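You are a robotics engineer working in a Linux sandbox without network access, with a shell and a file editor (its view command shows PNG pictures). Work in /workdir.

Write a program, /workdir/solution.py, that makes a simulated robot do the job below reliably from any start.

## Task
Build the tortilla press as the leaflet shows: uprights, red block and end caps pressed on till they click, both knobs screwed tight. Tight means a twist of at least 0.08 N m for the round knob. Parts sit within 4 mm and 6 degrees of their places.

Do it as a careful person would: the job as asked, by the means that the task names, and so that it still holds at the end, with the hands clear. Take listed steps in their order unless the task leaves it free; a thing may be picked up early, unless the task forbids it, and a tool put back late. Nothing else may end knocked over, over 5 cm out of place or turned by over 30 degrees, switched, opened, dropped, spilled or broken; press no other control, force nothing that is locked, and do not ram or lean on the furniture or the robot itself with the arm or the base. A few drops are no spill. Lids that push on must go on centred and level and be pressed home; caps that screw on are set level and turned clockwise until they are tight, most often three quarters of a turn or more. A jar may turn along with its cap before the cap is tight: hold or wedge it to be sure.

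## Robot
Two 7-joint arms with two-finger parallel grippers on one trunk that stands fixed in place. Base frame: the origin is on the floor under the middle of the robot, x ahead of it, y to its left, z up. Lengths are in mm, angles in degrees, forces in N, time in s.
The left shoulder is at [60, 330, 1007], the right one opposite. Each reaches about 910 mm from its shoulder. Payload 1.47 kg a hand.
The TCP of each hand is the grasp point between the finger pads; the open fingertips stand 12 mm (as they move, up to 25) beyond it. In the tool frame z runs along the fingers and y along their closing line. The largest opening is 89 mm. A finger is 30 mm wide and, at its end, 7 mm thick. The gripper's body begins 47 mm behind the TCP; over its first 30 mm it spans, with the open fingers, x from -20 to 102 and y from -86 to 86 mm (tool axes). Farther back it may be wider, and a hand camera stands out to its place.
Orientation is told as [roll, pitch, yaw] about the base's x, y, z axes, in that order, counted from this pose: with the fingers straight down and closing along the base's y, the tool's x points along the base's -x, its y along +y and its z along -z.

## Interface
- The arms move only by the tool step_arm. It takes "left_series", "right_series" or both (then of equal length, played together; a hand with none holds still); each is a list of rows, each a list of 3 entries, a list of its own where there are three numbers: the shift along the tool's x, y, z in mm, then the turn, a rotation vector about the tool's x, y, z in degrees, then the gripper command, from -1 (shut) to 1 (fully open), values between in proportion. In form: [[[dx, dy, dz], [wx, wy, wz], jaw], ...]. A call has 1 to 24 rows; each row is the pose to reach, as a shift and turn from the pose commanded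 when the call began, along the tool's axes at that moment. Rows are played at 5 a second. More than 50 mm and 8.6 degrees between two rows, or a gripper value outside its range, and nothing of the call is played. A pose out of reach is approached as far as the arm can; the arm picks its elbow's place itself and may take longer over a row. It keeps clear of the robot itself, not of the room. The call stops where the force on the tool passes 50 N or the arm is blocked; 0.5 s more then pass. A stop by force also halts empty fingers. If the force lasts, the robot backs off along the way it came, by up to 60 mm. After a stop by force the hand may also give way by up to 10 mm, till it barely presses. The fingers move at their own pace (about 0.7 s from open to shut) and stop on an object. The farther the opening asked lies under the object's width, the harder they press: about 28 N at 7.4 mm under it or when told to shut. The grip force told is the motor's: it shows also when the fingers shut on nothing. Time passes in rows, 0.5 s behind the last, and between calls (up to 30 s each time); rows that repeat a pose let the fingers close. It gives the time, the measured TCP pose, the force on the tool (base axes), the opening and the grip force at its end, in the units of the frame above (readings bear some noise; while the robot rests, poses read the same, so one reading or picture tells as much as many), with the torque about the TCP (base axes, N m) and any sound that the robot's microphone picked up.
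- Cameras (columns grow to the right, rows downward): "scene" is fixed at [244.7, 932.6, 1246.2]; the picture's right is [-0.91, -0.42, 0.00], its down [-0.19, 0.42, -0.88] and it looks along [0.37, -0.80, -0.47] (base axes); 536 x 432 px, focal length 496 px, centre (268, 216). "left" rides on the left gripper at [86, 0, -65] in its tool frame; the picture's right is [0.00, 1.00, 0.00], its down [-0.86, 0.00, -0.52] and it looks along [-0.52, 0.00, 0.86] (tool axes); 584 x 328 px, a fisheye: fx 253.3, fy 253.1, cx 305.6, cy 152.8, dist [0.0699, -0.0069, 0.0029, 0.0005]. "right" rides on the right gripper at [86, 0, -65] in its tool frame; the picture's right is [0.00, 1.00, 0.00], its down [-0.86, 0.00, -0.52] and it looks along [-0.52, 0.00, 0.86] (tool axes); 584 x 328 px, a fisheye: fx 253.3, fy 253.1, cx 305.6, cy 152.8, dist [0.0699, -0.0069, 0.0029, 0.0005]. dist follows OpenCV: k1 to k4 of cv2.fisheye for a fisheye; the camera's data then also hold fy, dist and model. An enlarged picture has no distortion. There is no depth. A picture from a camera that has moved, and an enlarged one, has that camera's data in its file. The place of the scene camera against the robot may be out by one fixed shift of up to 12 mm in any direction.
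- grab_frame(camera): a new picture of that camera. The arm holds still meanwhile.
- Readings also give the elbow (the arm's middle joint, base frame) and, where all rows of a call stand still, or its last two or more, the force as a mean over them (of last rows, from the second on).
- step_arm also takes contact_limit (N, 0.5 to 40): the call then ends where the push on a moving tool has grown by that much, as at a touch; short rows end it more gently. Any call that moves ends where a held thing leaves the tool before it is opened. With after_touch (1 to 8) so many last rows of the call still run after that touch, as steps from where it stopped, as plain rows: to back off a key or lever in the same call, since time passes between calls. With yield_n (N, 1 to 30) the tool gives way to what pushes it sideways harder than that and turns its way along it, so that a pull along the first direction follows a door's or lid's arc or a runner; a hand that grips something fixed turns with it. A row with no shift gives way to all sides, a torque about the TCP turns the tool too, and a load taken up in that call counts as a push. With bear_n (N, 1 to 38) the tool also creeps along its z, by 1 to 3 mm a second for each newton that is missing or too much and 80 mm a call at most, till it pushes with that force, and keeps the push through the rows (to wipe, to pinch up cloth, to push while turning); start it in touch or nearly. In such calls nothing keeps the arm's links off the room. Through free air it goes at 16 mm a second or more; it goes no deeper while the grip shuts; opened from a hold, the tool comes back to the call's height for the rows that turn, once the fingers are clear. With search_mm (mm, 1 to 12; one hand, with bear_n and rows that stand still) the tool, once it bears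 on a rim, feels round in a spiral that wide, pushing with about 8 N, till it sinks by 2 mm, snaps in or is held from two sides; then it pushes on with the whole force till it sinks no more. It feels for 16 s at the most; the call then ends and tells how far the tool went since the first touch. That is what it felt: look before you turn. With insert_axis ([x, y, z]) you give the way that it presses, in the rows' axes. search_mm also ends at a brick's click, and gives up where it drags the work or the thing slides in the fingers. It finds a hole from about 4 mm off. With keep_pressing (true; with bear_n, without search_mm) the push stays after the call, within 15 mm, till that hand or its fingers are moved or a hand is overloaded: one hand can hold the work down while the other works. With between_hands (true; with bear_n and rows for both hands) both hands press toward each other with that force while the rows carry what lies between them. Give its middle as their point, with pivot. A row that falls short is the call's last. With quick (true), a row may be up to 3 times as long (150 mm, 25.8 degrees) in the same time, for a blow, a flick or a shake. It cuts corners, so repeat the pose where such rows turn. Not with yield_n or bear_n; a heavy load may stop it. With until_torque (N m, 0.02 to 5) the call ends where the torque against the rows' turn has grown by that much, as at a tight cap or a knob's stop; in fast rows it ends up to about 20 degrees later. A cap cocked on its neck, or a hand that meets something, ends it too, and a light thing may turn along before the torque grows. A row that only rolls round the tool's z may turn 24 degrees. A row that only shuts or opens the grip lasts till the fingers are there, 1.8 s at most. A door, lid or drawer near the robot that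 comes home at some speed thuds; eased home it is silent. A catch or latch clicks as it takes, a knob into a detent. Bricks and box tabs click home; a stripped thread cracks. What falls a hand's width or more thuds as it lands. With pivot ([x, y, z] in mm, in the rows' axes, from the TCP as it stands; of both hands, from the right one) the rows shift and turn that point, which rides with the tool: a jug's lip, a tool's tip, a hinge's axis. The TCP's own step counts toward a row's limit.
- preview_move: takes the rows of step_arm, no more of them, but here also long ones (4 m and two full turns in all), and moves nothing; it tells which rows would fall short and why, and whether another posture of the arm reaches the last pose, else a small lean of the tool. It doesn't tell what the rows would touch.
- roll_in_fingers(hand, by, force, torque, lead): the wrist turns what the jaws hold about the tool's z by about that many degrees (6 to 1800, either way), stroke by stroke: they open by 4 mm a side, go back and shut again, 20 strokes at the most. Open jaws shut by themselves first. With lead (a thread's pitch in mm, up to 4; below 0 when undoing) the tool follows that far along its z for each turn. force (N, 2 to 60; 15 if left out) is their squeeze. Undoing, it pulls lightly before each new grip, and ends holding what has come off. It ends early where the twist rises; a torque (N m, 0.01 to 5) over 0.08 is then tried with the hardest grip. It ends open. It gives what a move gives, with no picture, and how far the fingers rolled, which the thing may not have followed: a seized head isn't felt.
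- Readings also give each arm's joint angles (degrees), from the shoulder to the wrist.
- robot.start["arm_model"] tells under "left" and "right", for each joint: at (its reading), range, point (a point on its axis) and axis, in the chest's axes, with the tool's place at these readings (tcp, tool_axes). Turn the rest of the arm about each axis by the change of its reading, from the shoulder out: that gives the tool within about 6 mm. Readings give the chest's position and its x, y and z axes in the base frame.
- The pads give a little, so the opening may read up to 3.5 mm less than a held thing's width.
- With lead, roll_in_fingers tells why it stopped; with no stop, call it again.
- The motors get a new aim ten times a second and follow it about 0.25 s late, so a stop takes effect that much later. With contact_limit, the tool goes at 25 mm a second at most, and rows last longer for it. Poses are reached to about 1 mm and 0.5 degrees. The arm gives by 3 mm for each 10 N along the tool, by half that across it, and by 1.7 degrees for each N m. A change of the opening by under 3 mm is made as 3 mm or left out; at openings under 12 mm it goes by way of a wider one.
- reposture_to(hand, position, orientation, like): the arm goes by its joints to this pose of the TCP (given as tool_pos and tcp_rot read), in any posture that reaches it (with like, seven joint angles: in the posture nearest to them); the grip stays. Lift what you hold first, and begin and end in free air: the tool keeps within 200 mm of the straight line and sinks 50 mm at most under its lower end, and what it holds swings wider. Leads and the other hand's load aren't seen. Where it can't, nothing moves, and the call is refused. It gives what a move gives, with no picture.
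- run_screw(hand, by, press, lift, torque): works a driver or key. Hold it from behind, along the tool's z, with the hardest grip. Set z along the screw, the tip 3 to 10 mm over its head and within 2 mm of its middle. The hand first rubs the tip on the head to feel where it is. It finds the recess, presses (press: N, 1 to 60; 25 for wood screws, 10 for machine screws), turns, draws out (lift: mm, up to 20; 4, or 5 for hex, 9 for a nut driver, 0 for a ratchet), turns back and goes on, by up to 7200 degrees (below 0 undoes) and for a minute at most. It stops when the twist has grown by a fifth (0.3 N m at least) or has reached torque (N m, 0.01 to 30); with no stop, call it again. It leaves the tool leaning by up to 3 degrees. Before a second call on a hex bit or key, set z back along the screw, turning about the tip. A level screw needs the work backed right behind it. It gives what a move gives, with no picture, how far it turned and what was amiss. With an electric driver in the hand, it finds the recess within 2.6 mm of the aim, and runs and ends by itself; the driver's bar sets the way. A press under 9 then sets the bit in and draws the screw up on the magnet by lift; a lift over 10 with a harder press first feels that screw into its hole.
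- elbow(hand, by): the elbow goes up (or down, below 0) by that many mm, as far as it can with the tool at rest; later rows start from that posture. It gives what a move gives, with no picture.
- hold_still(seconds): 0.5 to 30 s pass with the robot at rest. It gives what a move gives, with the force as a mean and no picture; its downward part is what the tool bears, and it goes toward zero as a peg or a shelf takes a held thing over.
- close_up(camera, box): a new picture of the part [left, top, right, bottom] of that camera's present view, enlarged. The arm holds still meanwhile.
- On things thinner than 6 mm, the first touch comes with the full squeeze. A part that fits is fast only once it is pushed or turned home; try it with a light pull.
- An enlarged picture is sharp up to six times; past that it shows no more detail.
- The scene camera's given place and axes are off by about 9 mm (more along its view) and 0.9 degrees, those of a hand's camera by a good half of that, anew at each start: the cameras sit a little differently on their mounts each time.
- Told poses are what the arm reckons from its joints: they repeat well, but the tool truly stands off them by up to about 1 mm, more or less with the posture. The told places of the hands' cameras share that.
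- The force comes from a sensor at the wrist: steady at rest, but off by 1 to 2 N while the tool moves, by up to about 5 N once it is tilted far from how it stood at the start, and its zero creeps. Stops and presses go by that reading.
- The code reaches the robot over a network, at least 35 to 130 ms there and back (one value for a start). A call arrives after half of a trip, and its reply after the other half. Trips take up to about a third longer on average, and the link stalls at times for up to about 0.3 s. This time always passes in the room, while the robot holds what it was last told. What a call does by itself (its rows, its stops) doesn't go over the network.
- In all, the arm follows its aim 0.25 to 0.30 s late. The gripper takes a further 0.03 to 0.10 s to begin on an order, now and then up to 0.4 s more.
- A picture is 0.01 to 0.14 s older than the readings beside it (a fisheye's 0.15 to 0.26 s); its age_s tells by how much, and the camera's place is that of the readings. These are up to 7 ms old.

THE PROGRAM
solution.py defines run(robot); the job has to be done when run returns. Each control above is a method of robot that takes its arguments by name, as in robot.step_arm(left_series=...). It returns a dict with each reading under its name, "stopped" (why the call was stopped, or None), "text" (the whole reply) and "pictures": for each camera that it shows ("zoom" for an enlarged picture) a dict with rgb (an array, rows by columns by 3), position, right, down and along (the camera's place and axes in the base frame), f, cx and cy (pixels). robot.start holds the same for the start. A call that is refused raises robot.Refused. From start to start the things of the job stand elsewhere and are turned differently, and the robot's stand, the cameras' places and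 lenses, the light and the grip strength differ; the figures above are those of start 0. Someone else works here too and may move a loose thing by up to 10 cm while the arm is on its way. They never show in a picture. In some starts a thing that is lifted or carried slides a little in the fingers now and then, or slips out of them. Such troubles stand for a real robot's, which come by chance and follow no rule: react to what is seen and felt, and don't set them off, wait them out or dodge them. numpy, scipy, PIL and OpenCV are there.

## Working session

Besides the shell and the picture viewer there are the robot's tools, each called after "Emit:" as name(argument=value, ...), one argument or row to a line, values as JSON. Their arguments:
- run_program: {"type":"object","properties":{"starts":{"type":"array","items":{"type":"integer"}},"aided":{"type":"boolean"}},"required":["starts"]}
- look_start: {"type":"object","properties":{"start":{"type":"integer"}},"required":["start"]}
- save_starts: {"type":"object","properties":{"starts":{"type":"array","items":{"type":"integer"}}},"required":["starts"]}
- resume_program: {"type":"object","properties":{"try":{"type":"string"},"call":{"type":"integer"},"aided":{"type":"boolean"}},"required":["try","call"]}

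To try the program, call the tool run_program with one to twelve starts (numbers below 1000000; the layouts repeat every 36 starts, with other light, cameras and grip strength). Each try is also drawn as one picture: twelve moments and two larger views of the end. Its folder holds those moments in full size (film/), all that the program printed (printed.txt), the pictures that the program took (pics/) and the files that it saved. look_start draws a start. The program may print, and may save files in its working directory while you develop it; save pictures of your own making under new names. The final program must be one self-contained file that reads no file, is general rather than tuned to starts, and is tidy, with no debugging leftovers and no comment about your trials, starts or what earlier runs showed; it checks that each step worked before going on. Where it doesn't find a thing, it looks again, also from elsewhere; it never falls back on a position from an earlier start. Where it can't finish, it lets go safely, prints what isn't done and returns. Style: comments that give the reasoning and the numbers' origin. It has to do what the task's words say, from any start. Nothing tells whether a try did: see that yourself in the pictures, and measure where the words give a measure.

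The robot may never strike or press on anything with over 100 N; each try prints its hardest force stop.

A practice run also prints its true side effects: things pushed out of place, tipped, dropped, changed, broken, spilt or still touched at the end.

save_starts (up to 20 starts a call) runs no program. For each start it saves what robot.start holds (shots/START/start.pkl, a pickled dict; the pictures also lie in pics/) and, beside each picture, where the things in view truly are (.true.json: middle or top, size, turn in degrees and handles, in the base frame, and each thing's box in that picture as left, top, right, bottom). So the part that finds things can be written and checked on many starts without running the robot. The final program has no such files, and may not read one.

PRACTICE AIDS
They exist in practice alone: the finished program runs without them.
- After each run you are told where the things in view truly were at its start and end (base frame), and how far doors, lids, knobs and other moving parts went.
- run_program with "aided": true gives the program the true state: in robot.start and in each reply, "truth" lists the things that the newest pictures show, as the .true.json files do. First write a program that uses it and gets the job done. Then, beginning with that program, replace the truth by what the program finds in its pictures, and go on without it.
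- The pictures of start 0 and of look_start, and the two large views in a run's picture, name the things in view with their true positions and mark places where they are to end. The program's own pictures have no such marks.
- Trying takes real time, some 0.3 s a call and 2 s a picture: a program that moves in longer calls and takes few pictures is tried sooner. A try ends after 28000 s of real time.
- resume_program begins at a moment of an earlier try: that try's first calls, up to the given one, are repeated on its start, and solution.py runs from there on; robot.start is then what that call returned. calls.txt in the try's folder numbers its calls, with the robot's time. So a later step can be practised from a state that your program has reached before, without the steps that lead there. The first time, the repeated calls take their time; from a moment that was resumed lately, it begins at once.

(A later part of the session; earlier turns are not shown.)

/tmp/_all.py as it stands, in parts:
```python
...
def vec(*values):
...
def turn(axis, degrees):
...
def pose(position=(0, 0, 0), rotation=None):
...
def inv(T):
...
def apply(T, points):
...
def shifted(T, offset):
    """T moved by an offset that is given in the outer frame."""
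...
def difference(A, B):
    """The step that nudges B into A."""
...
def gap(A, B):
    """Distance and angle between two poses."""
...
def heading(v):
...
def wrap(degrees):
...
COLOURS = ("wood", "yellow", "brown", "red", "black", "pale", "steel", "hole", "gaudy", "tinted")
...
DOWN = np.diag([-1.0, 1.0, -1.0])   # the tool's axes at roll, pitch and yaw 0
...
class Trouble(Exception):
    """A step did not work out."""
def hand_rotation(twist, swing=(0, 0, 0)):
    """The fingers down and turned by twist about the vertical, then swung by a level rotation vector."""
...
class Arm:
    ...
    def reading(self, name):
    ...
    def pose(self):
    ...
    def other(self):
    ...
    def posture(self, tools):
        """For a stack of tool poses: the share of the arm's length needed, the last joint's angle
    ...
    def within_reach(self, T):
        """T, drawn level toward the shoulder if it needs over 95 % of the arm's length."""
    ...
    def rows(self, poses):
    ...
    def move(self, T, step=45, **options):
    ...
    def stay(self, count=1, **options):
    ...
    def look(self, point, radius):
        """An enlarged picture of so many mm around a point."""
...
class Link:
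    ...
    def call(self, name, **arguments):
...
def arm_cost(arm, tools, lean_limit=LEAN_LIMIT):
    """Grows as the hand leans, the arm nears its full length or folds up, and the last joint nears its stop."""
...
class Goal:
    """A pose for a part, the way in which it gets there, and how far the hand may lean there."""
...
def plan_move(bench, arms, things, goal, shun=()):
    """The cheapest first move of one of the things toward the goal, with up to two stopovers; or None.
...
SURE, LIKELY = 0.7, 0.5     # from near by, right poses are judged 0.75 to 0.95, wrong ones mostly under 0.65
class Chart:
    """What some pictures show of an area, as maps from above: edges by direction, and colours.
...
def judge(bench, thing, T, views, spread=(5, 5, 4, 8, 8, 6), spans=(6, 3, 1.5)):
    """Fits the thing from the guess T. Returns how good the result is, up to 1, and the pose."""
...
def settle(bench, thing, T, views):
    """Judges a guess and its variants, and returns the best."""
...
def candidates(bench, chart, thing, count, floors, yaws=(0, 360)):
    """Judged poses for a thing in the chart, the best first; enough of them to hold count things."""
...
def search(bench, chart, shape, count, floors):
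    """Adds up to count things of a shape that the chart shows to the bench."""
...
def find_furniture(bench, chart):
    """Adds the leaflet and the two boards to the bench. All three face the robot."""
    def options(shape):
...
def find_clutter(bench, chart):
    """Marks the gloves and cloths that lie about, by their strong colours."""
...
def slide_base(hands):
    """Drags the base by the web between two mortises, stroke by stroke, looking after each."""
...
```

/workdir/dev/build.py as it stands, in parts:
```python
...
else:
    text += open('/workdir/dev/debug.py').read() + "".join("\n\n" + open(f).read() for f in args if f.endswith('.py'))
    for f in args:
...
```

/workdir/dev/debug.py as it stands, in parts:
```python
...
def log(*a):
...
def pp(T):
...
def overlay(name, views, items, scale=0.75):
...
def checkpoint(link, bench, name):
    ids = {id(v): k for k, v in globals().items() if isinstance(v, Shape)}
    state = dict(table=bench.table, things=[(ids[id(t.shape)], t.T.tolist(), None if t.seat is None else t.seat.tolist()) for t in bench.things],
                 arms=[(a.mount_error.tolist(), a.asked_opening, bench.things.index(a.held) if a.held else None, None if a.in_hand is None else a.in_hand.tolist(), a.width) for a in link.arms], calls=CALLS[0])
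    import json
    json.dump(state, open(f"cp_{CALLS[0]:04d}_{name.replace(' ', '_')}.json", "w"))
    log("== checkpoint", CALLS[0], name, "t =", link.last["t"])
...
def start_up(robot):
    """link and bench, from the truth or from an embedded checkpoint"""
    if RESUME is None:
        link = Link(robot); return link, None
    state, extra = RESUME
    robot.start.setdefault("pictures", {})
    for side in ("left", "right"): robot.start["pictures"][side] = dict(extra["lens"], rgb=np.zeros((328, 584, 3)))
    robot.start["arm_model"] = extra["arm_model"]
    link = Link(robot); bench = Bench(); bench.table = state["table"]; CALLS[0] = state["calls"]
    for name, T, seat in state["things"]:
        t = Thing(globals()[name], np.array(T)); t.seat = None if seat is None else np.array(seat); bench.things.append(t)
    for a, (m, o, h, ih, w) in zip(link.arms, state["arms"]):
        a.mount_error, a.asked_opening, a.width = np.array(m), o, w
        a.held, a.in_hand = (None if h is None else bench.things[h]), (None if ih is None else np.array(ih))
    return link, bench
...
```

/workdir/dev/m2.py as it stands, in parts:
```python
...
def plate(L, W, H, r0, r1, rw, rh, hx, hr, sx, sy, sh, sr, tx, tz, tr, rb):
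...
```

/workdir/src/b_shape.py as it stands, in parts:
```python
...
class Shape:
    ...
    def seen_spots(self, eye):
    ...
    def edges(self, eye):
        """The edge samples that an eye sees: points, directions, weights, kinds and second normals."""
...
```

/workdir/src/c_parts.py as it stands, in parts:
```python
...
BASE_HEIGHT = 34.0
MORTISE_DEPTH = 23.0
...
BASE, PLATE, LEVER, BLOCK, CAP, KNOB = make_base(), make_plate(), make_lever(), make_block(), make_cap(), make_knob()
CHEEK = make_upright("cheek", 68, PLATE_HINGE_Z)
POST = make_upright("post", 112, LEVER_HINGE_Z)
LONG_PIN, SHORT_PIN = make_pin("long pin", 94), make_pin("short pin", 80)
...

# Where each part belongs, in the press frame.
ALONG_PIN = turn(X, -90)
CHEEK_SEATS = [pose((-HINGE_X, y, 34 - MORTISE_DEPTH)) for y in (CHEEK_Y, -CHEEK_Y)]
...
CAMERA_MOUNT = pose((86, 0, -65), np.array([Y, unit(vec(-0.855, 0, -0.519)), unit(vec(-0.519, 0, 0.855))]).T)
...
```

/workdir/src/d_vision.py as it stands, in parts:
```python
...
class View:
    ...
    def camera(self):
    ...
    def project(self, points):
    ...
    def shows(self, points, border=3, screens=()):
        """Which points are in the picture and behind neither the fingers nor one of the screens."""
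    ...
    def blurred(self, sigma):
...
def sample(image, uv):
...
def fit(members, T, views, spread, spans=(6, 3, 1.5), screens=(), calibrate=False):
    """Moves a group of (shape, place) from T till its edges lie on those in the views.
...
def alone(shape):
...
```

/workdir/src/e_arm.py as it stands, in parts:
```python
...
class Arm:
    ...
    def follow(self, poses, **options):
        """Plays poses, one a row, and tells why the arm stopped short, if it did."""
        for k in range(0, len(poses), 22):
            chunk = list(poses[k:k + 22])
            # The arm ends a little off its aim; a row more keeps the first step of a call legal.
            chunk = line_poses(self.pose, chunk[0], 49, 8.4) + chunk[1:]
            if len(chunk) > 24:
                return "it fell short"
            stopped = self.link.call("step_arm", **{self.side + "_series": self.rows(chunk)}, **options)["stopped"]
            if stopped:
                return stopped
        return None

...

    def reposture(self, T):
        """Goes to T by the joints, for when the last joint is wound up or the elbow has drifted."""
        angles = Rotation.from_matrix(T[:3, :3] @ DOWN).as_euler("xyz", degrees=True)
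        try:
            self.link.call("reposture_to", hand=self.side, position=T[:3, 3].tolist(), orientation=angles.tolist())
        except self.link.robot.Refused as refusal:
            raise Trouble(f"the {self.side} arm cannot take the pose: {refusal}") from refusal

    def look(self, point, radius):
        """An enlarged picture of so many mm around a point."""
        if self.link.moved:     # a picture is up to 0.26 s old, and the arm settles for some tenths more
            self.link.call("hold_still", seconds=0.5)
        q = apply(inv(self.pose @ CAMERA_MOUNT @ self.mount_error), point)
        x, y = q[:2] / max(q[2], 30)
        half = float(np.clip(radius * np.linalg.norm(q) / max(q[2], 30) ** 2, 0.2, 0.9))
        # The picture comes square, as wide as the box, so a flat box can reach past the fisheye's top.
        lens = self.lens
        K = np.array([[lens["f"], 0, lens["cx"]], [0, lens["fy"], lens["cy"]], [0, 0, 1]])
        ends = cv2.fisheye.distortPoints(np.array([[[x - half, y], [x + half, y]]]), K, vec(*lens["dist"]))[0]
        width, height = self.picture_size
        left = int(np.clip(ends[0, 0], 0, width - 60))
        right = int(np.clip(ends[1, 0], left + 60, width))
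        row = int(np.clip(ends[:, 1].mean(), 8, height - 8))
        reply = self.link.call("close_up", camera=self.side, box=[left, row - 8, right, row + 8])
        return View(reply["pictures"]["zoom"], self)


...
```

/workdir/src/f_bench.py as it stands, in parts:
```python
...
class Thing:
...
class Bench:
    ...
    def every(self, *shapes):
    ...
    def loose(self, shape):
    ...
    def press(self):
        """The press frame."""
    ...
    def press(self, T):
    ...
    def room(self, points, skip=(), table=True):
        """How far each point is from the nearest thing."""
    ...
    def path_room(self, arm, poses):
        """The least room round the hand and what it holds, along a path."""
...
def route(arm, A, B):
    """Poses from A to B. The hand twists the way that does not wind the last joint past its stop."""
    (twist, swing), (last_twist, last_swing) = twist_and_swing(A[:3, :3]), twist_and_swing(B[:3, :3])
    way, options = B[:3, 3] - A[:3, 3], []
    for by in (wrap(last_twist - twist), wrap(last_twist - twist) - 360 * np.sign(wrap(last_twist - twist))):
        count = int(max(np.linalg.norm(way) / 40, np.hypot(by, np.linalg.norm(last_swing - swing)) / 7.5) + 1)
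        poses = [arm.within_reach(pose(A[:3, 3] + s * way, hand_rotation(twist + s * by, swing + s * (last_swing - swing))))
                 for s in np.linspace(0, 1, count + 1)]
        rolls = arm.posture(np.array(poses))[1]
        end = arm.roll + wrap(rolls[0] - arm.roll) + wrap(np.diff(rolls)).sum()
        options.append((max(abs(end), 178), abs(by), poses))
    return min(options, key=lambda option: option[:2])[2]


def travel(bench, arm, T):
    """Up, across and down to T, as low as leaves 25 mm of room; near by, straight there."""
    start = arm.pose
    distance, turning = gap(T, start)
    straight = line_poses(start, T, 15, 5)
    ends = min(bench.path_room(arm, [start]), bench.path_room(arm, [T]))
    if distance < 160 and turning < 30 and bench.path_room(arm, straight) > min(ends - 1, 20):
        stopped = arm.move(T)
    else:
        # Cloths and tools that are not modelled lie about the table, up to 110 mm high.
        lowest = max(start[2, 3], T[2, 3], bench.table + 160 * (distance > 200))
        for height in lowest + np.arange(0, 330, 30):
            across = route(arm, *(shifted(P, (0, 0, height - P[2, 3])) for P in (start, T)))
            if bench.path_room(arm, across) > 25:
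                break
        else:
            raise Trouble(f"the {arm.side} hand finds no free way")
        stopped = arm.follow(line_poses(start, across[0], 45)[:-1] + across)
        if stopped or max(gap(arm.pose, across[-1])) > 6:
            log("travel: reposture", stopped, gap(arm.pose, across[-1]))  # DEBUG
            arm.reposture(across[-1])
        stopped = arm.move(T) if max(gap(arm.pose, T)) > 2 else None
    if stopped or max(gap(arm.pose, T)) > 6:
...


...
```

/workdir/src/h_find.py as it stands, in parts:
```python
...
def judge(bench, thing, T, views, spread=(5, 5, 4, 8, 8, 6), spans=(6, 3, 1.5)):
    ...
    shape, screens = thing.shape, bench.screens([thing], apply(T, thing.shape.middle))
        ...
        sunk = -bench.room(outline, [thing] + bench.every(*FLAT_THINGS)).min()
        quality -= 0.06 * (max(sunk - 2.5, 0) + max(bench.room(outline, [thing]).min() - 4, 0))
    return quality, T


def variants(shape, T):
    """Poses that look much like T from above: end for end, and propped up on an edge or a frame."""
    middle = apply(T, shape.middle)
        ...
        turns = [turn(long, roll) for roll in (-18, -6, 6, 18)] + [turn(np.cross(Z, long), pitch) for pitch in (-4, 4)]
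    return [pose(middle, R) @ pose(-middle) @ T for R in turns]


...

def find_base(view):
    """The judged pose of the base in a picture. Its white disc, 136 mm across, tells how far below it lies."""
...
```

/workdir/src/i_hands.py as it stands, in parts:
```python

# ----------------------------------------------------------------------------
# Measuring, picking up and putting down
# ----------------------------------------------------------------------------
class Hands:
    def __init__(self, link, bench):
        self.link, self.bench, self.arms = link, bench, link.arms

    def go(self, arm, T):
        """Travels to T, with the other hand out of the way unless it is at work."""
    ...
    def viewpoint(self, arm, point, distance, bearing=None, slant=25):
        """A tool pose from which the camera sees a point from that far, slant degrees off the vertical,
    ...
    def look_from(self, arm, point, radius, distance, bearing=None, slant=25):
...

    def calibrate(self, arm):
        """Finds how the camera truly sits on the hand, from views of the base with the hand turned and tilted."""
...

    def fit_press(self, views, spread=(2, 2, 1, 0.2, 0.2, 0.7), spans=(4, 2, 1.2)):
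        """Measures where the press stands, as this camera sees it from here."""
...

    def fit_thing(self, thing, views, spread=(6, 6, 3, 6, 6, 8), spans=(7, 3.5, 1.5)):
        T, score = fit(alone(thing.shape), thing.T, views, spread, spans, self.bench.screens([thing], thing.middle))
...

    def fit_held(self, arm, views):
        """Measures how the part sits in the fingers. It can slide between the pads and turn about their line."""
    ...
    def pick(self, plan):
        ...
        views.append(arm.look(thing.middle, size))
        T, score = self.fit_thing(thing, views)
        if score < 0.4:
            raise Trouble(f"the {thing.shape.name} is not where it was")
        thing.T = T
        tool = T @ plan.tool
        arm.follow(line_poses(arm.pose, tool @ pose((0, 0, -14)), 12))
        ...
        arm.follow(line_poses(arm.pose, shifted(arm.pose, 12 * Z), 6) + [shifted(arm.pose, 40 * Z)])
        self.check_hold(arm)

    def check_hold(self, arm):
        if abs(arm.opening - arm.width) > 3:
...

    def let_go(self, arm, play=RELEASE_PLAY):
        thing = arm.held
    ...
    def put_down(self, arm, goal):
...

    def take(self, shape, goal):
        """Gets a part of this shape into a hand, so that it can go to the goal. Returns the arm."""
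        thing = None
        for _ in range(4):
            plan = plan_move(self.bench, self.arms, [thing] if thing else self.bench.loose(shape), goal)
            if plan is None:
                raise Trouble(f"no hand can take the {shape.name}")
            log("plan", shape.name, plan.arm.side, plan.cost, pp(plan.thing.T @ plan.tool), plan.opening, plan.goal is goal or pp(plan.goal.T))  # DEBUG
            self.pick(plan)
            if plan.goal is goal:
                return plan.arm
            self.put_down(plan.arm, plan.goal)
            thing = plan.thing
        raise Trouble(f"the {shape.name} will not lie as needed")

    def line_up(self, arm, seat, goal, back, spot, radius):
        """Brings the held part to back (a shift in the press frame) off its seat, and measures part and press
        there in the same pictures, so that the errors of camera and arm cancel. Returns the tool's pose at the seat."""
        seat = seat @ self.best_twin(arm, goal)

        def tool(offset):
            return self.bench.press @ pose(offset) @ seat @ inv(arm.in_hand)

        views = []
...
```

View /tmp/m.jpg

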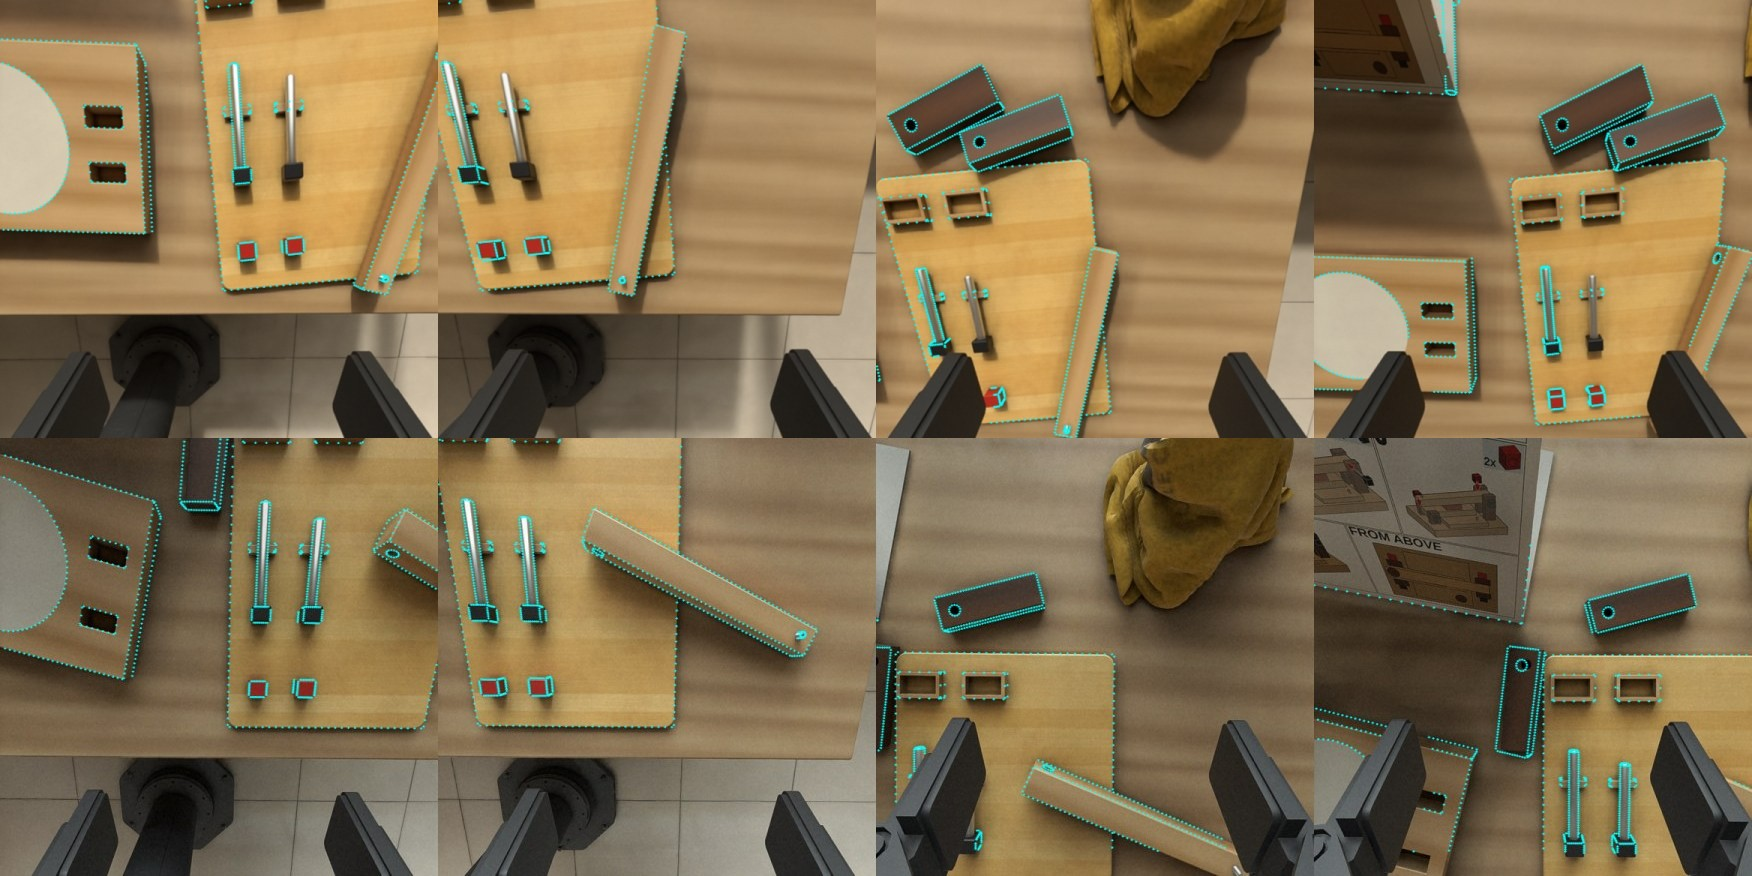

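```bash
cd /workdir && cat > dev/ed.py <<'E'
def sub(f, a, b, cnt=1):
    f = f if '/' in f else __import__('glob').glob(f'/workdir/src/{f}*.py')[0]
    s = open(f).read(); assert a in s, (f, a); open(f, 'w').write(s.replace(a, b, cnt))
def between(f, a, b, new):
    """replace from the start of a up to (not including) b; b=None: to the end"""
    f = f if '/' in f else __import__('glob').glob(f'/workdir/src/{f}*.py')[0]
    s = open(f).read(); i = s.index(a); j = len(s) if b is None else s.index(b, i + 1); open(f, 'w').write(s[:i] + new + s[j:])
E
python3 - <<'E'
import sys; sys.path.insert(0,'dev')
from ed import *
sub('h','''        quality -= 0.06 * (max(sunk - 2.5, 0) + max(bench.room(outline, [thing]).min() - 4, 0))
''','''        quality -= 0.06 * (max(sunk - 2.5, 0) + max(bench.room(outline, [thing]).min() - 4, 0))
        # A part that no picture shows whole is easily made up of other things' edges.
        quality -= 0.3 * (1 - np.any([view.shows(outline) for view in views], 0).mean())
''')
sub('h','''    return [pose(middle, R) @ pose(-middle) @ T for R in turns]
''','''    return [pose(middle, R) @ pose(-middle) @ T for R in turns] + [shifted(T, by * long) for by in (-10, 10)]
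''')
sub('h','"""Poses that look much like T from above: end for end, and propped up on an edge or a frame."""','"""Poses that look much like T from above: propped up on an edge or a frame, or slid along its length."""')
sub('c','''# Where each part belongs''','''KIT = {PLATE: 1, LEVER: 1, LONG_PIN: 1, SHORT_PIN: 1, POST: 2, CHEEK: 2, BLOCK: 1, KNOB: 2, CAP: 2}    # largest first

# Where each part belongs''')
sub('e','''            stopped = self.link.call("step_arm", **{self.side + "_series": self.rows(chunk)}, **options)["stopped"]
''','''            stopped = self.link.call("step_arm", **{self.side + "_series": self.rows(chunk)}, **options)["stopped"]
            self.check_hold()
''')
between('e','    def reposture(self, T):','    def look(','''    def check_hold(self):
        """Held parts are 18 mm wide at least, and the fingers shut as soon as one is gone."""
        if self.held and self.opening < self.width - 4:
            thing, self.held = self.held, None
            thing.T, thing.sure = self.pose @ self.in_hand, False
            raise Trouble(f"the {thing.shape.name} slipped out of the fingers")

    def winding(self, poses):
        """The last joint's greatest angle along a path, as it winds on from where it is."""
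        rolls = self.posture(np.array(poses))[1]
        return np.abs(self.roll + np.cumsum(wrap(np.diff(np.r_[self.roll, rolls]))))[len(poses) // 3:].max()

    @property
    def contorted(self):
        angles = np.abs(self.reading("joint angles"))
        return angles[0] > 135 or angles[2] > 110 or self.reading("elbow")[2] < self.shoulder[2]

    def reposture(self, T):
        """Goes to T by the joints, elbow up, for when the last joint is wound up or the elbow has drifted."""
        angles = Rotation.from_matrix(T[:3, :3] @ DOWN).as_euler("xyz", degrees=True)
        _, roll, wrist = self.posture(T)
        like = [-self.sign * heading(wrist - self.shoulder), 10, 0, 100, 0, 80, -self.sign * float(np.clip(roll, -165, 165))]
        try:
            self.link.call("reposture_to", hand=self.side, position=T[:3, 3].tolist(), orientation=angles.tolist(), like=like)
        except self.link.robot.Refused as refusal:
            raise Trouble(f"the {self.side} arm cannot take the pose: {refusal}") from refusal
        self.check_hold()

''')
between('f','        rolls = arm.posture(np.array(poses))[1]','    return min(options','''        options.append((max(arm.winding(poses), 172), abs(by), poses))
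''')
sub('f','''    if distance < 160 and turning < 30 and bench.path_room(arm, straight) > min(ends - 1, 20):''',
'''    if distance < 160 and turning < 30 and bench.path_room(arm, straight) > min(ends - 1, 20) and arm.winding(straight) < 200:''')
between('f','        if stopped or max(gap(arm.pose, across[-1])) > 6:','        stopped = arm.move(T) if','''        if stopped or max(gap(arm.pose, across[-1])) > 6 or arm.contorted:
            log("travel: reposture", stopped, gap(arm.pose, across[-1]), arm.reading("joint angles"))  # DEBUG
            # By the joints the tool may sink 50 mm and stray sideways, so this is done well above everything.
            high = [arm.within_reach(shifted(P, max(bench.table + 260 - P[2, 3], 0) * Z)) for P in (arm.pose, across[-1])]
            arm.move(high[0])
            arm.reposture(high[1])
''')
sub('i','''class Hands:
    def __init__''','''class Eyes:
    """Looks for things with the hands' cameras, and keeps the bench up to date."""

    def __init__''')
sub('i','# Measuring, picking up and putting down','# Looking about')
sub('i','''        self.link, self.bench, self.arms = link, bench, link.arms
''','''        self.link, self.bench, self.arms = link, bench, link.arms
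        self.centre = None      # where the base was found; the kit is laid out round it
''')
between('i','    def calibrate(self, arm):','    def fit_press','''    def look_at(self, point, radius, distance, bearing=None, slant=25):
        """The same, with the free hand that is better placed."""
        free = [arm for arm in self.arms if not arm.held and not arm.busy]
        arm = min(free, key=lambda arm: self.viewpoint(arm, point, distance, bearing, slant)[0] + gap(arm.pose, pose(point))[0] / 250)
        return self.look_from(arm, point, radius, distance, bearing, slant)

    def find_base(self):
        """Looks from where the hands stand, and if need be from other places at that height."""
        for shift in ((0, 0), (60, -120), (-40, 240), (100, -120)):
            results = []
            for arm in self.arms:
                if any(shift):
                    arm.move(arm.within_reach(shifted(arm.pose, (shift[0], arm.sign * shift[1], 0))))
                results.append(base_in(arm.look(apply(arm.pose @ CAMERA_MOUNT, 300 * Z), 270)))
            quality, T = max(results, key=lambda result: result[0])
            if quality > 0.55:
                base = Thing(BASE, pose(T[:3, 3], turn(Z, heading(T[:3, 0]))))
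                base.seat, self.centre, self.bench.table = np.eye(4), T[:3, 3], T[2, 3] - BASE_HEIGHT
                self.bench.things.append(base)
                return
        raise Trouble("the base is nowhere to be seen")

    def calibrate(self, arm):
        """Finds how the camera truly sits on the hand, from views of the base with the hand turned and tilted."""
        bench, middle = self.bench, self.bench.press[:3, 3]
        toward = heading(arm.shoulder - middle)
        views = [self.look_from(arm, middle, 175, distance, toward + arm.sign * bearing, slant)
                 for distance, bearing, slant in ((320, 50, 20), (270, 70, 60), (300, 140, 25), (320, 215, 0))]
        results = []
        for half_turn in (0, 180):      # its ends differ only in the spacing of the mortises
            arm.mount_error = np.eye(4)
            T, score = fit(alone(BASE), bench.press @ pose(rotation=turn(Z, half_turn)), views, (20, 20, 10, 0.1, 0.1, 5),
                           (20, 10, 5, 2.5, 1.5), calibrate=True)
            results.append((score, T, arm.mount_error))
        score, T, arm.mount_error = max(results, key=lambda result: result[0])
        log("calibrate", arm.side, pp(T), [round(r[0], 2) for r in results], np.round(difference(arm.mount_error, np.eye(4)), 2).tolist())  # DEBUG
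        if score < 0.5:
            raise Trouble(f"the {arm.side} camera's pictures of the base do not agree")
        bench.press, bench.table = T, T[2, 3] - BASE_HEIGHT
        white = np.median([sample(view.blurred(3), view.project(T[None, None, :3, 3]))[0, 0] for view in views], 0)
        arm.white = white / white.mean()

    def scan(self, spots, slant=0):
        """A chart from pictures of these spots on the table, 480 mm wide each."""
        spots = np.array([(x, y, self.bench.table + 10) for x, y in spots])
        views = [self.look_at(spot, 240, 340, 0 if slant == 0 else 180, slant) for spot in spots]
        return Chart(views, spots.min(0) - 240, spots.max(0) + (330, 240, 0), self.bench.table + 20)

    def survey(self):
        """Finds the kit and what else stands about. The parts lie up to 530 mm to either side of the base."""
        ring = ((-70, 220), (-70, 440), (130, 440), (130, 220))
        chart = self.scan([self.centre[:2] + (x, side * y) for side in (1, -1) for x, y in ring])
        find_furniture(self.bench, chart)
        for shape, count in KIT.items():
            search(self.bench, chart, shape, count, self.bench.table + vec(0, 5, 10))
        find_clutter(self.bench, chart)
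        overlay("survey a", chart.views[:4], [(t.shape, t.T) for t in self.bench.things])  # DEBUG
        overlay("survey b", chart.views[4:], [(t.shape, t.T) for t in self.bench.things])  # DEBUG

    def floors(self, near):
        """The heights that a part may lie on there: table, board, half on each, base and plate."""
        on_press = np.linalg.norm((near - self.bench.press[:3, 3])[:2]) < 300
        return self.bench.table + vec(0, 5, 10, BASE_HEIGHT, BASE_HEIGHT + 14)[:5 if on_press else 3]

    def inspect(self, thing):
        """Looks at a thing from near by, from as many sides as it takes to be sure how it lies."""
        shape, views, quality = thing.shape, [], 0
        middle = np.r_[thing.middle[:2], min(thing.middle[2], self.bench.table + 60)]
        reach = shape.radius + 30
        for bearing in (215, 140, 285, 70, 0):
            views.append(self.look_at(middle, reach, 130 + 0.9 * shape.radius, bearing, 38))
            if len(views) < 2:
                continue
            chart = Chart(views, middle - reach, middle + reach, middle[2])
            results = [settle(self.bench, thing, thing.T, views)] + candidates(self.bench, chart, thing, 1, self.floors(middle))
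            quality, T = max(results, key=lambda result: result[0])
            # Only its hole tells one end of an upright or a cap from the other.
            spots = np.concatenate([shape.seen_spots(apply(inv(T), view.camera[:3, 3])) for view in views])
            told = shape not in (CHEEK, POST, CAP) or COLOURS.index("hole") in spots[:, 3]
            if (quality > SURE and told) or (quality < LIKELY and len(views) > 2):
                break
        log("inspect", shape.name, len(views), quality, pp(T), gap(T, thing.T))  # DEBUG
        overlay("inspect " + shape.name, views, [(shape, T)], 0.5)  # DEBUG
        if quality > LIKELY + 0.05:
            thing.T, thing.sure = T, True

    def hunt(self, shape, near):
        """Searches for a missing part round a place, then all over the table from other places than before."""
        areas = [[near[:2] + (x, y) for x, y in ((-40, 70), (60, -70))]] if near is not None else []
        areas += [[self.centre[:2] + (x, y) for y in ys for x in (-110, 110)] for ys in ((-110, 110), (330, 560), (-330, -560))]
        count = len(self.bench.every(shape))
        for slant, spots in itertools.product((0, 25), areas):
            search(self.bench, self.scan(spots, slant), shape, KIT[shape] - count, self.floors(np.mean(spots, 0).tolist() + vec(0, 0)))
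            if len(self.bench.every(shape)) > count:
                return
        self.bench.phantoms.clear()
        raise Trouble(f"a {shape.name} is nowhere to be seen")

    def make_sure(self, shape):
        """Sees to it that all loose parts of a shape are known, and how they lie."""
        bench = self.bench
        for _ in range(8):
            doubtful = [thing for thing in bench.loose(shape) if not thing.sure]
            if doubtful:
                self.inspect(doubtful[0])
                if not doubtful[0].sure:
                    bench.things.remove(doubtful[0])
                    bench.phantoms.append((shape, doubtful[0].middle))
                    self.hunt(shape, doubtful[0].middle)
            elif len(bench.every(shape)) < KIT[shape]:
                self.hunt(shape, None)
            else:
                return
        raise Trouble(f"a {shape.name} cannot be made out")

''')
sub('i','self.floors(np.mean(spots, 0).tolist() + vec(0, 0))','self.floors(np.mean(spots, 0))')
sub('i','np.linalg.norm((near - self.bench.press[:3, 3])[:2]) < 300','np.linalg.norm(near[:2] - self.bench.press[:2, 3]) < 300')
sub('h','def find_base(view):','def base_in(view):')
between('i','    def fit_thing(','    def fit_held','''
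# ----------------------------------------------------------------------------
# Picking up, putting down and pressing
# ----------------------------------------------------------------------------
class Hands(Eyes):
''')
sub('i','''        T, score = self.fit_thing(thing, views)
        if score < 0.4:
            raise Trouble(f"the {thing.shape.name} is not where it was")
        thing.T = T
''','''        quality, T = judge(self.bench, thing, thing.T, views, (3, 3, 2, 3, 3, 3), (5, 2.5, 1.5))
        log("  pick fit", quality, difference(T, thing.T))  # DEBUG
        overlay("pick " + thing.shape.name, views, [(thing.shape, T)], 0.6)  # DEBUG
        if quality < LIKELY or gap(T, thing.T)[0] > 6:
            raise Trouble(f"the {thing.shape.name} is not where it was")
        thing.T = T
''')
between('i','        self.check_hold(arm)\n\n    def check_hold','    def let_go','\n')
sub('i','        self.check_hold(arm)\n','')
sub('i','            self.check_hold(arm)\n','')
between('i','    def take(','    def line_up','''    def take(self, shape, goal):
        """Gets a part of this shape into a hand, so that it can go to the goal. Returns the arm."""
        shun = []
        for _ in range(8):
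            self.make_sure(shape)
            plan = plan_move(self.bench, self.arms, self.bench.loose(shape), goal, shun)
            if plan is None:
                raise Trouble(f"no hand can take the {shape.name}")
            log("plan", shape.name, plan.arm.side, plan.cost, pp(plan.thing.T @ plan.tool), plan.opening, plan.goal is goal or pp(plan.goal.T))  # DEBUG
            try:
                self.pick(plan)
                if plan.goal is goal:
                    return plan.arm
                self.put_down(plan.arm, plan.goal)
            except Trouble as trouble:
                log("TROUBLE", trouble)  # DEBUG
                if plan.arm.held:
                    raise
                shun.append(plan.thing.T @ plan.tool)
            plan.thing.sure = False
        raise Trouble(f"the {shape.name} cannot be taken as needed")

''')
sub('dev/debug.py','''a.width) for a in link.arms]''','''a.width, a.white.tolist()) for a in link.arms], sure=[t.sure for t in bench.things]''')
sub('dev/debug.py','''    for a, (m, o, h, ih, w) in zip(link.arms, state["arms"]):
''','''    for t, s in zip(bench.things, state["sure"]): t.sure = s
    for a, (m, o, h, ih, w, white) in zip(link.arms, state["arms"]):
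        a.white = np.float32(white)
''')
E
grep -n "check_hold\|fit_thing" src/*.py
cat > dev/x2.py <<'E'
def run(robot):
  try:
    link, bench = start_up(robot)
    if bench is None:
        bench = Bench(); hands = Hands(link, bench)
        hands.find_base()
        for arm in link.arms: hands.calibrate(arm)
        hands.survey()
        for shape in KIT: hands.make_sure(shape)
        checkpoint(link, bench, "surveyed")
        slide_base(hands)
        checkpoint(link, bench, "base")
    hands = Hands(link, bench); hands.centre = bench.press[:3, 3]
    seat = CHEEK_SEATS[0]
    goal = Goal(bench.press @ pose((0, 0, 12)) @ seat, lean_limit=55)
    arm = hands.take(CHEEK, goal)
    checkpoint(link, bench, "taken")
    tool = hands.line_up(arm, seat, goal, (MORTISE_DEPTH + 8) * Z, seat[:3, 3] * (1, 1, 0), 60)
    checkpoint(link, bench, "lined")
    for h in (28, 26, 24.5, 22, 20, 18, 16, 14, 12):
        st = arm.move(shifted(tool, h * Z), 1, contact_limit=8); log(h, st, difference(arm.pose, tool), arm.force)
        if st: break
    if h > 17:
        r = arm.stay(3, bear_n=10, search_mm=3, insert_axis=(arm.pose[:3, :3].T @ -Z).tolist()); log("search", r["stopped"], difference(arm.pose, tool), arm.force)
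    thing = arm.held; hands.let_go(arm)
    arm.asked_opening = 0
    top = bench.press @ seat @ pose((0, 0, 34))
    tools = np.array([pose(top[:3, 3] + 24.3 * Z, hand_rotation(heading(top[:3, 0]) + a)) for a in (0, 180)]); T = tools[arm_cost(arm, tools).argmin()]
    hands.go(arm, shifted(T, 40 * Z))
    st = arm.move(shifted(T, -5 * Z), 1.5, contact_limit=4); log("touch", st, difference(arm.pose, T), arm.force)
    for n in (10, 20, 30, 38):
        r = arm.stay(5, bear_n=n); log("bear", n, r["stopped"], difference(arm.pose, T), arm.force, link.clicks)
    arm.shift(60 * Z)
  except Exception: log(traceback.format_exc())
E
python3 dev/build.py dev/x2.py
```

```text
src/e_arm.py:101:            self.check_hold()
src/e_arm.py:119:    def check_hold(self):
src/e_arm.py:145:        self.check_hold()
1871 lines
```

Emit:
run_program(
  starts=[5,7,12,3],
  aided=true,
)

```text
start 5: the program ran to its end; ended at 565 s after 254 calls; force stops 0; side effects: none; picture: runs/015_start5/film.png
truly, at the start (base frame, mm): press base middle [545.0, -38.0, 757.0], turned -5.0 degrees; press plate middle [654.0, 387.0, 769.0], turned -30.0 degrees; press lever middle [489.0, -454.0, 768.0], turned 162.0 degrees; long pin middle [558.0, -312.0, 760.0], turned -92.0 degrees; short pin middle [549.0, -366.0, 760.0], turned -92.0 degrees; short cheek middle [366.0, 327.0, 756.0], turned -1.0 degrees; short cheek middle [455.0, 345.0, 759.0], turned 171.0 degrees; tall post middle [786.0, -409.0, 749.0], turned 75.0 degrees; tall post middle [775.0, -355.0, 749.0], turned 80.0 degrees; pressure block middle [630.0, 198.0, 769.0], turned 0.0 degrees; red end cap middle [433.0, -307.0, 760.0], turned -92.0 degrees; red end cap middle [431.0, -361.0, 760.0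], turned -92.0 degrees; round knob middle [522.0, 218.0, 766.0], turned 75.0 degrees; round knob middle [713.0, 217.0, 757.0], turned 89.0 degrees; press plate board middle [540.0, 285.0, 750.0], turned -90.0 degrees; cork rest middle [630.0, 198.0, 758.0], turned -90.0 degrees
truly, at the end (base frame, mm): press base middle [541.0, -20.0, 757.0], turned -84.0 degrees; press plate middle [654.0, 387.0, 769.0], turned -30.0 degrees; press lever middle [489.0, -454.0, 768.0], turned 162.0 degrees; long pin middle [558.0, -312.0, 760.0], turned -92.0 degrees; short pin middle [549.0, -366.0, 760.0], turned -92.0 degrees; short cheek middle [366.0, 327.0, 756.0], turned -1.0 degrees; short cheek middle [562.0, 88.0, 786.0], turned 96.0 degrees; tall post middle [786.0, -409.0, 749.0], turned 75.0 degrees; tall post middle [775.0, -355.0, 749.0], turned 80.0 degrees; pressure block middle [630.0, 198.0, 769.0], turned 0.0 degrees; red end cap middle [433.0, -307.0, 760.0], turned -92.0 degrees; red end cap middle [431.0, -361.0, 760.0], turned -92.0 degrees; round knob middle [522.0, 218.0, 766.0], turned 75.0 degrees; round knob middle [713.0, 217.0, 757.0], turned 89.0 degrees; cork rest middle [630.0, 198.0, 758.0], turned -90.0 degrees; press plate board middle [540.0, 285.0, 750.0], turned -90.0 degrees

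start 7: the program ran to its end; ended at 558 s after 247 calls; force stops 0; side effects: none; picture: runs/015_start7/film.png
truly, at the start (base frame, mm): press base middle [640.0, 4.0, 757.0], turned 75.0 degrees; press plate middle [707.0, 443.0, 769.0], turned -179.0 degrees; press lever middle [599.0, -425.0, 768.0], turned 166.0 degrees; long pin middle [643.0, -267.0, 760.0], turned -90.0 degrees; short pin middle [637.0, -321.0, 760.0], turned -90.0 degrees; short cheek middle [725.0, 322.0, 759.0], turned 148.0 degrees; short cheek middle [487.0, 255.0, 759.0], turned -108.0 degrees; tall post middle [833.0, -278.0, 755.0], turned 132.0 degrees; tall post middle [772.0, -201.0, 749.0], turned -105.0 degrees; pressure block middle [730.0, 248.0, 769.0], turned 0.0 degrees; red end cap middle [518.0, -267.0, 760.0], turned -90.0 degrees; red end cap middle [519.0, -321.0, 760.0], turned -90.0 degrees; round knob middle [480.0, 317.0, 766.0], turned -150.0 degrees; round knob middle [560.0, 474.0, 756.0], turned -70.0 degrees; press plate board middle [640.0, 335.0, 750.0], turned -90.0 degrees; press lever board middle [635.0, -355.0, 750.0], turned -90.0 degrees
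truly, at the end (base frame, mm): press base middle [566.0, -19.0, 757.0], turned -84.0 degrees; press plate middle [707.0, 443.0, 769.0], turned -179.0 degrees; press lever middle [599.0, -425.0, 768.0], turned 166.0 degrees; long pin middle [643.0, -267.0, 760.0], turned -90.0 degrees; short pin middle [637.0, -321.0, 760.0], turned -90.0 degrees; short cheek middle [725.0, 322.0, 759.0], turned 148.0 degrees; short cheek middle [587.0, 89.0, 787.0], turned 96.0 degrees; tall post middle [833.0, -278.0, 755.0], turned 132.0 degrees; tall post middle [772.0, -201.0, 749.0], turned -105.0 degrees; pressure block middle [730.0, 248.0, 769.0], turned 0.0 degrees; red end cap middle [518.0, -267.0, 760.0], turned -90.0 degrees; red end cap middle [519.0, -321.0, 760.0], turned -90.0 degrees; round knob middle [480.0, 317.0, 766.0], turned -150.0 degrees; round knob middle [560.0, 474.0, 756.0], turned -70.0 degrees; cork rest middle [730.0, 248.0, 758.0], turned -90.0 degrees; press plate board middle [640.0, 335.0, 750.0], turned -90.0 degrees

start 12: the program ran to its end; ended at 508 s after 220 calls; force stops 0; side effects: press cheek0 is still touched; picture: runs/015_start12/film.png
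truly, at the start (base frame, mm): press base middle [606.0, 17.0, 757.0], turned -177.0 degrees; press plate middle [665.0, 443.0, 769.0], turned 172.0 degrees; press lever middle [551.0, -462.0, 768.0], turned 89.0 degrees; long pin middle [587.0, -246.0, 760.0], turned -89.0 degrees; short pin middle [580.0, -300.0, 760.0], turned -89.0 degrees; short cheek middle [542.0, 246.0, 759.0], turned -112.0 degrees; short cheek middle [416.0, 381.0, 756.0], turned 0.0 degrees; tall post middle [668.0, -305.0, 759.0], turned -171.0 degrees; tall post middle [818.0, -300.0, 749.0], turned -17.0 degrees; pressure block middle [680.0, 248.0, 769.0], turned 0.0 degrees; red end cap middle [462.0, -247.0, 760.0], turned -89.0 degrees; red end cap middle [462.0, -301.0, 760.0], turned -89.0 degrees; round knob middle [452.0, 247.0, 766.0], turned -46.0 degrees; round knob middle [498.0, 318.0, 766.0], turned 170.0 degrees; press lever board middle [579.0, -334.0, 750.0], turned -89.0 degrees; press plate board middle [590.0, 335.0, 750.0], turned -90.0 degrees
truly, at the end (base frame, mm): press base middle [529.0, -20.0, 757.0], turned -91.0 degrees; press plate middle [665.0, 443.0, 769.0], turned 172.0 degrees; press lever middle [551.0, -462.0, 768.0], turned 89.0 degrees; long pin middle [587.0, -246.0, 760.0], turned -89.0 degrees; short pin middle [580.0, -300.0, 760.0], turned -89.0 degrees; short cheek middle [554.0, 130.0, 870.0], turned 124.0 degrees; short cheek middle [416.0, 381.0, 756.0], turned 0.0 degrees; tall post middle [668.0, -305.0, 759.0], turned -171.0 degrees; tall post middle [818.0, -300.0, 749.0], turned -17.0 degrees; pressure block middle [680.0, 248.0, 769.0], turned 0.0 degrees; red end cap middle [462.0, -247.0, 760.0], turned -89.0 degrees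; red end cap middle [462.0, -301.0, 760.0], turned -89.0 degrees; round knob middle [452.0, 247.0, 766.0], turned -46.0 degrees; round knob middle [498.0, 318.0, 766.0], turned 170.0 degrees; cork rest middle [680.0, 248.0, 758.0], turned -90.0 degrees; press plate board middle [590.0, 335.0, 750.0], turned -90.0 degrees

start 3: the program ran to its end; ended at 534 s after 230 calls; force stops 0; side effects: press cheek1 is still touched; picture: runs/015_start3/film.png
truly, at the start (base frame, mm): press base middle [578.0, 80.0, 757.0], turned -6.0 degrees; press plate middle [610.0, 499.0, 769.0], turned 35.0 degrees; press lever middle [510.0, -434.0, 766.0], turned 142.0 degrees; long pin middle [599.0, -197.0, 760.0], turned -90.0 degrees; short pin middle [592.0, -251.0, 760.0], turned -90.0 degrees; short cheek middle [414.0, 483.0, 756.0], turned -4.0 degrees; short cheek middle [411.0, 355.0, 757.0], turned -4.0 degrees; tall post middle [738.0, -310.0, 759.0], turned -61.0 degrees; tall post middle [654.0, -132.0, 749.0], turned -78.0 degrees; pressure block middle [670.0, 294.0, 769.0], turned -2.0 degrees; red end cap middle [474.0, -197.0, 760.0], turned -90.0 degrees; red end cap middle [474.0, -251.0, 760.0], turned -90.0 degrees; round knob middle [635.0, 346.0, 766.0], turned 12.0 degrees; round knob middle [470.0, 322.0, 766.0], turned 114.0 degrees; press plate board middle [583.0, 385.0, 750.0], turned -92.0 degrees; cork rest middle [670.0, 294.0, 758.0], turned -92.0 degrees
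truly, at the end (base frame, mm): press base middle [545.0, 70.0, 757.0], turned -84.0 degrees; press plate middle [610.0, 499.0, 769.0], turned 35.0 degrees; press lever middle [510.0, -434.0, 766.0], turned 142.0 degrees; long pin middle [599.0, -197.0, 760.0], turned -90.0 degrees; short pin middle [592.0, -251.0, 760.0], turned -90.0 degrees; short cheek middle [414.0, 483.0, 756.0], turned -3.0 degrees; short cheek middle [539.0, 320.0, 975.0], turned -30.0 degrees; tall post middle [738.0, -310.0, 759.0], turned -61.0 degrees; tall post middle [654.0, -132.0, 749.0], turned -78.0 degrees; pressure block middle [670.0, 294.0, 769.0], turned -2.0 degrees; red end cap middle [474.0, -197.0, 760.0], turned -90.0 degrees; red end cap middle [474.0, -251.0, 760.0], turned -90.0 degrees; round knob middle [635.0, 346.0, 766.0], turned 12.0 degrees; round knob middle [470.0, 322.0, 766.0], turned 114.0 degrees; press plate board middle [583.0, 385.0, 750.0], turned -92.0 degrees; cork rest middle [670.0, 294.0, 758.0], turned -92.0 degrees
```

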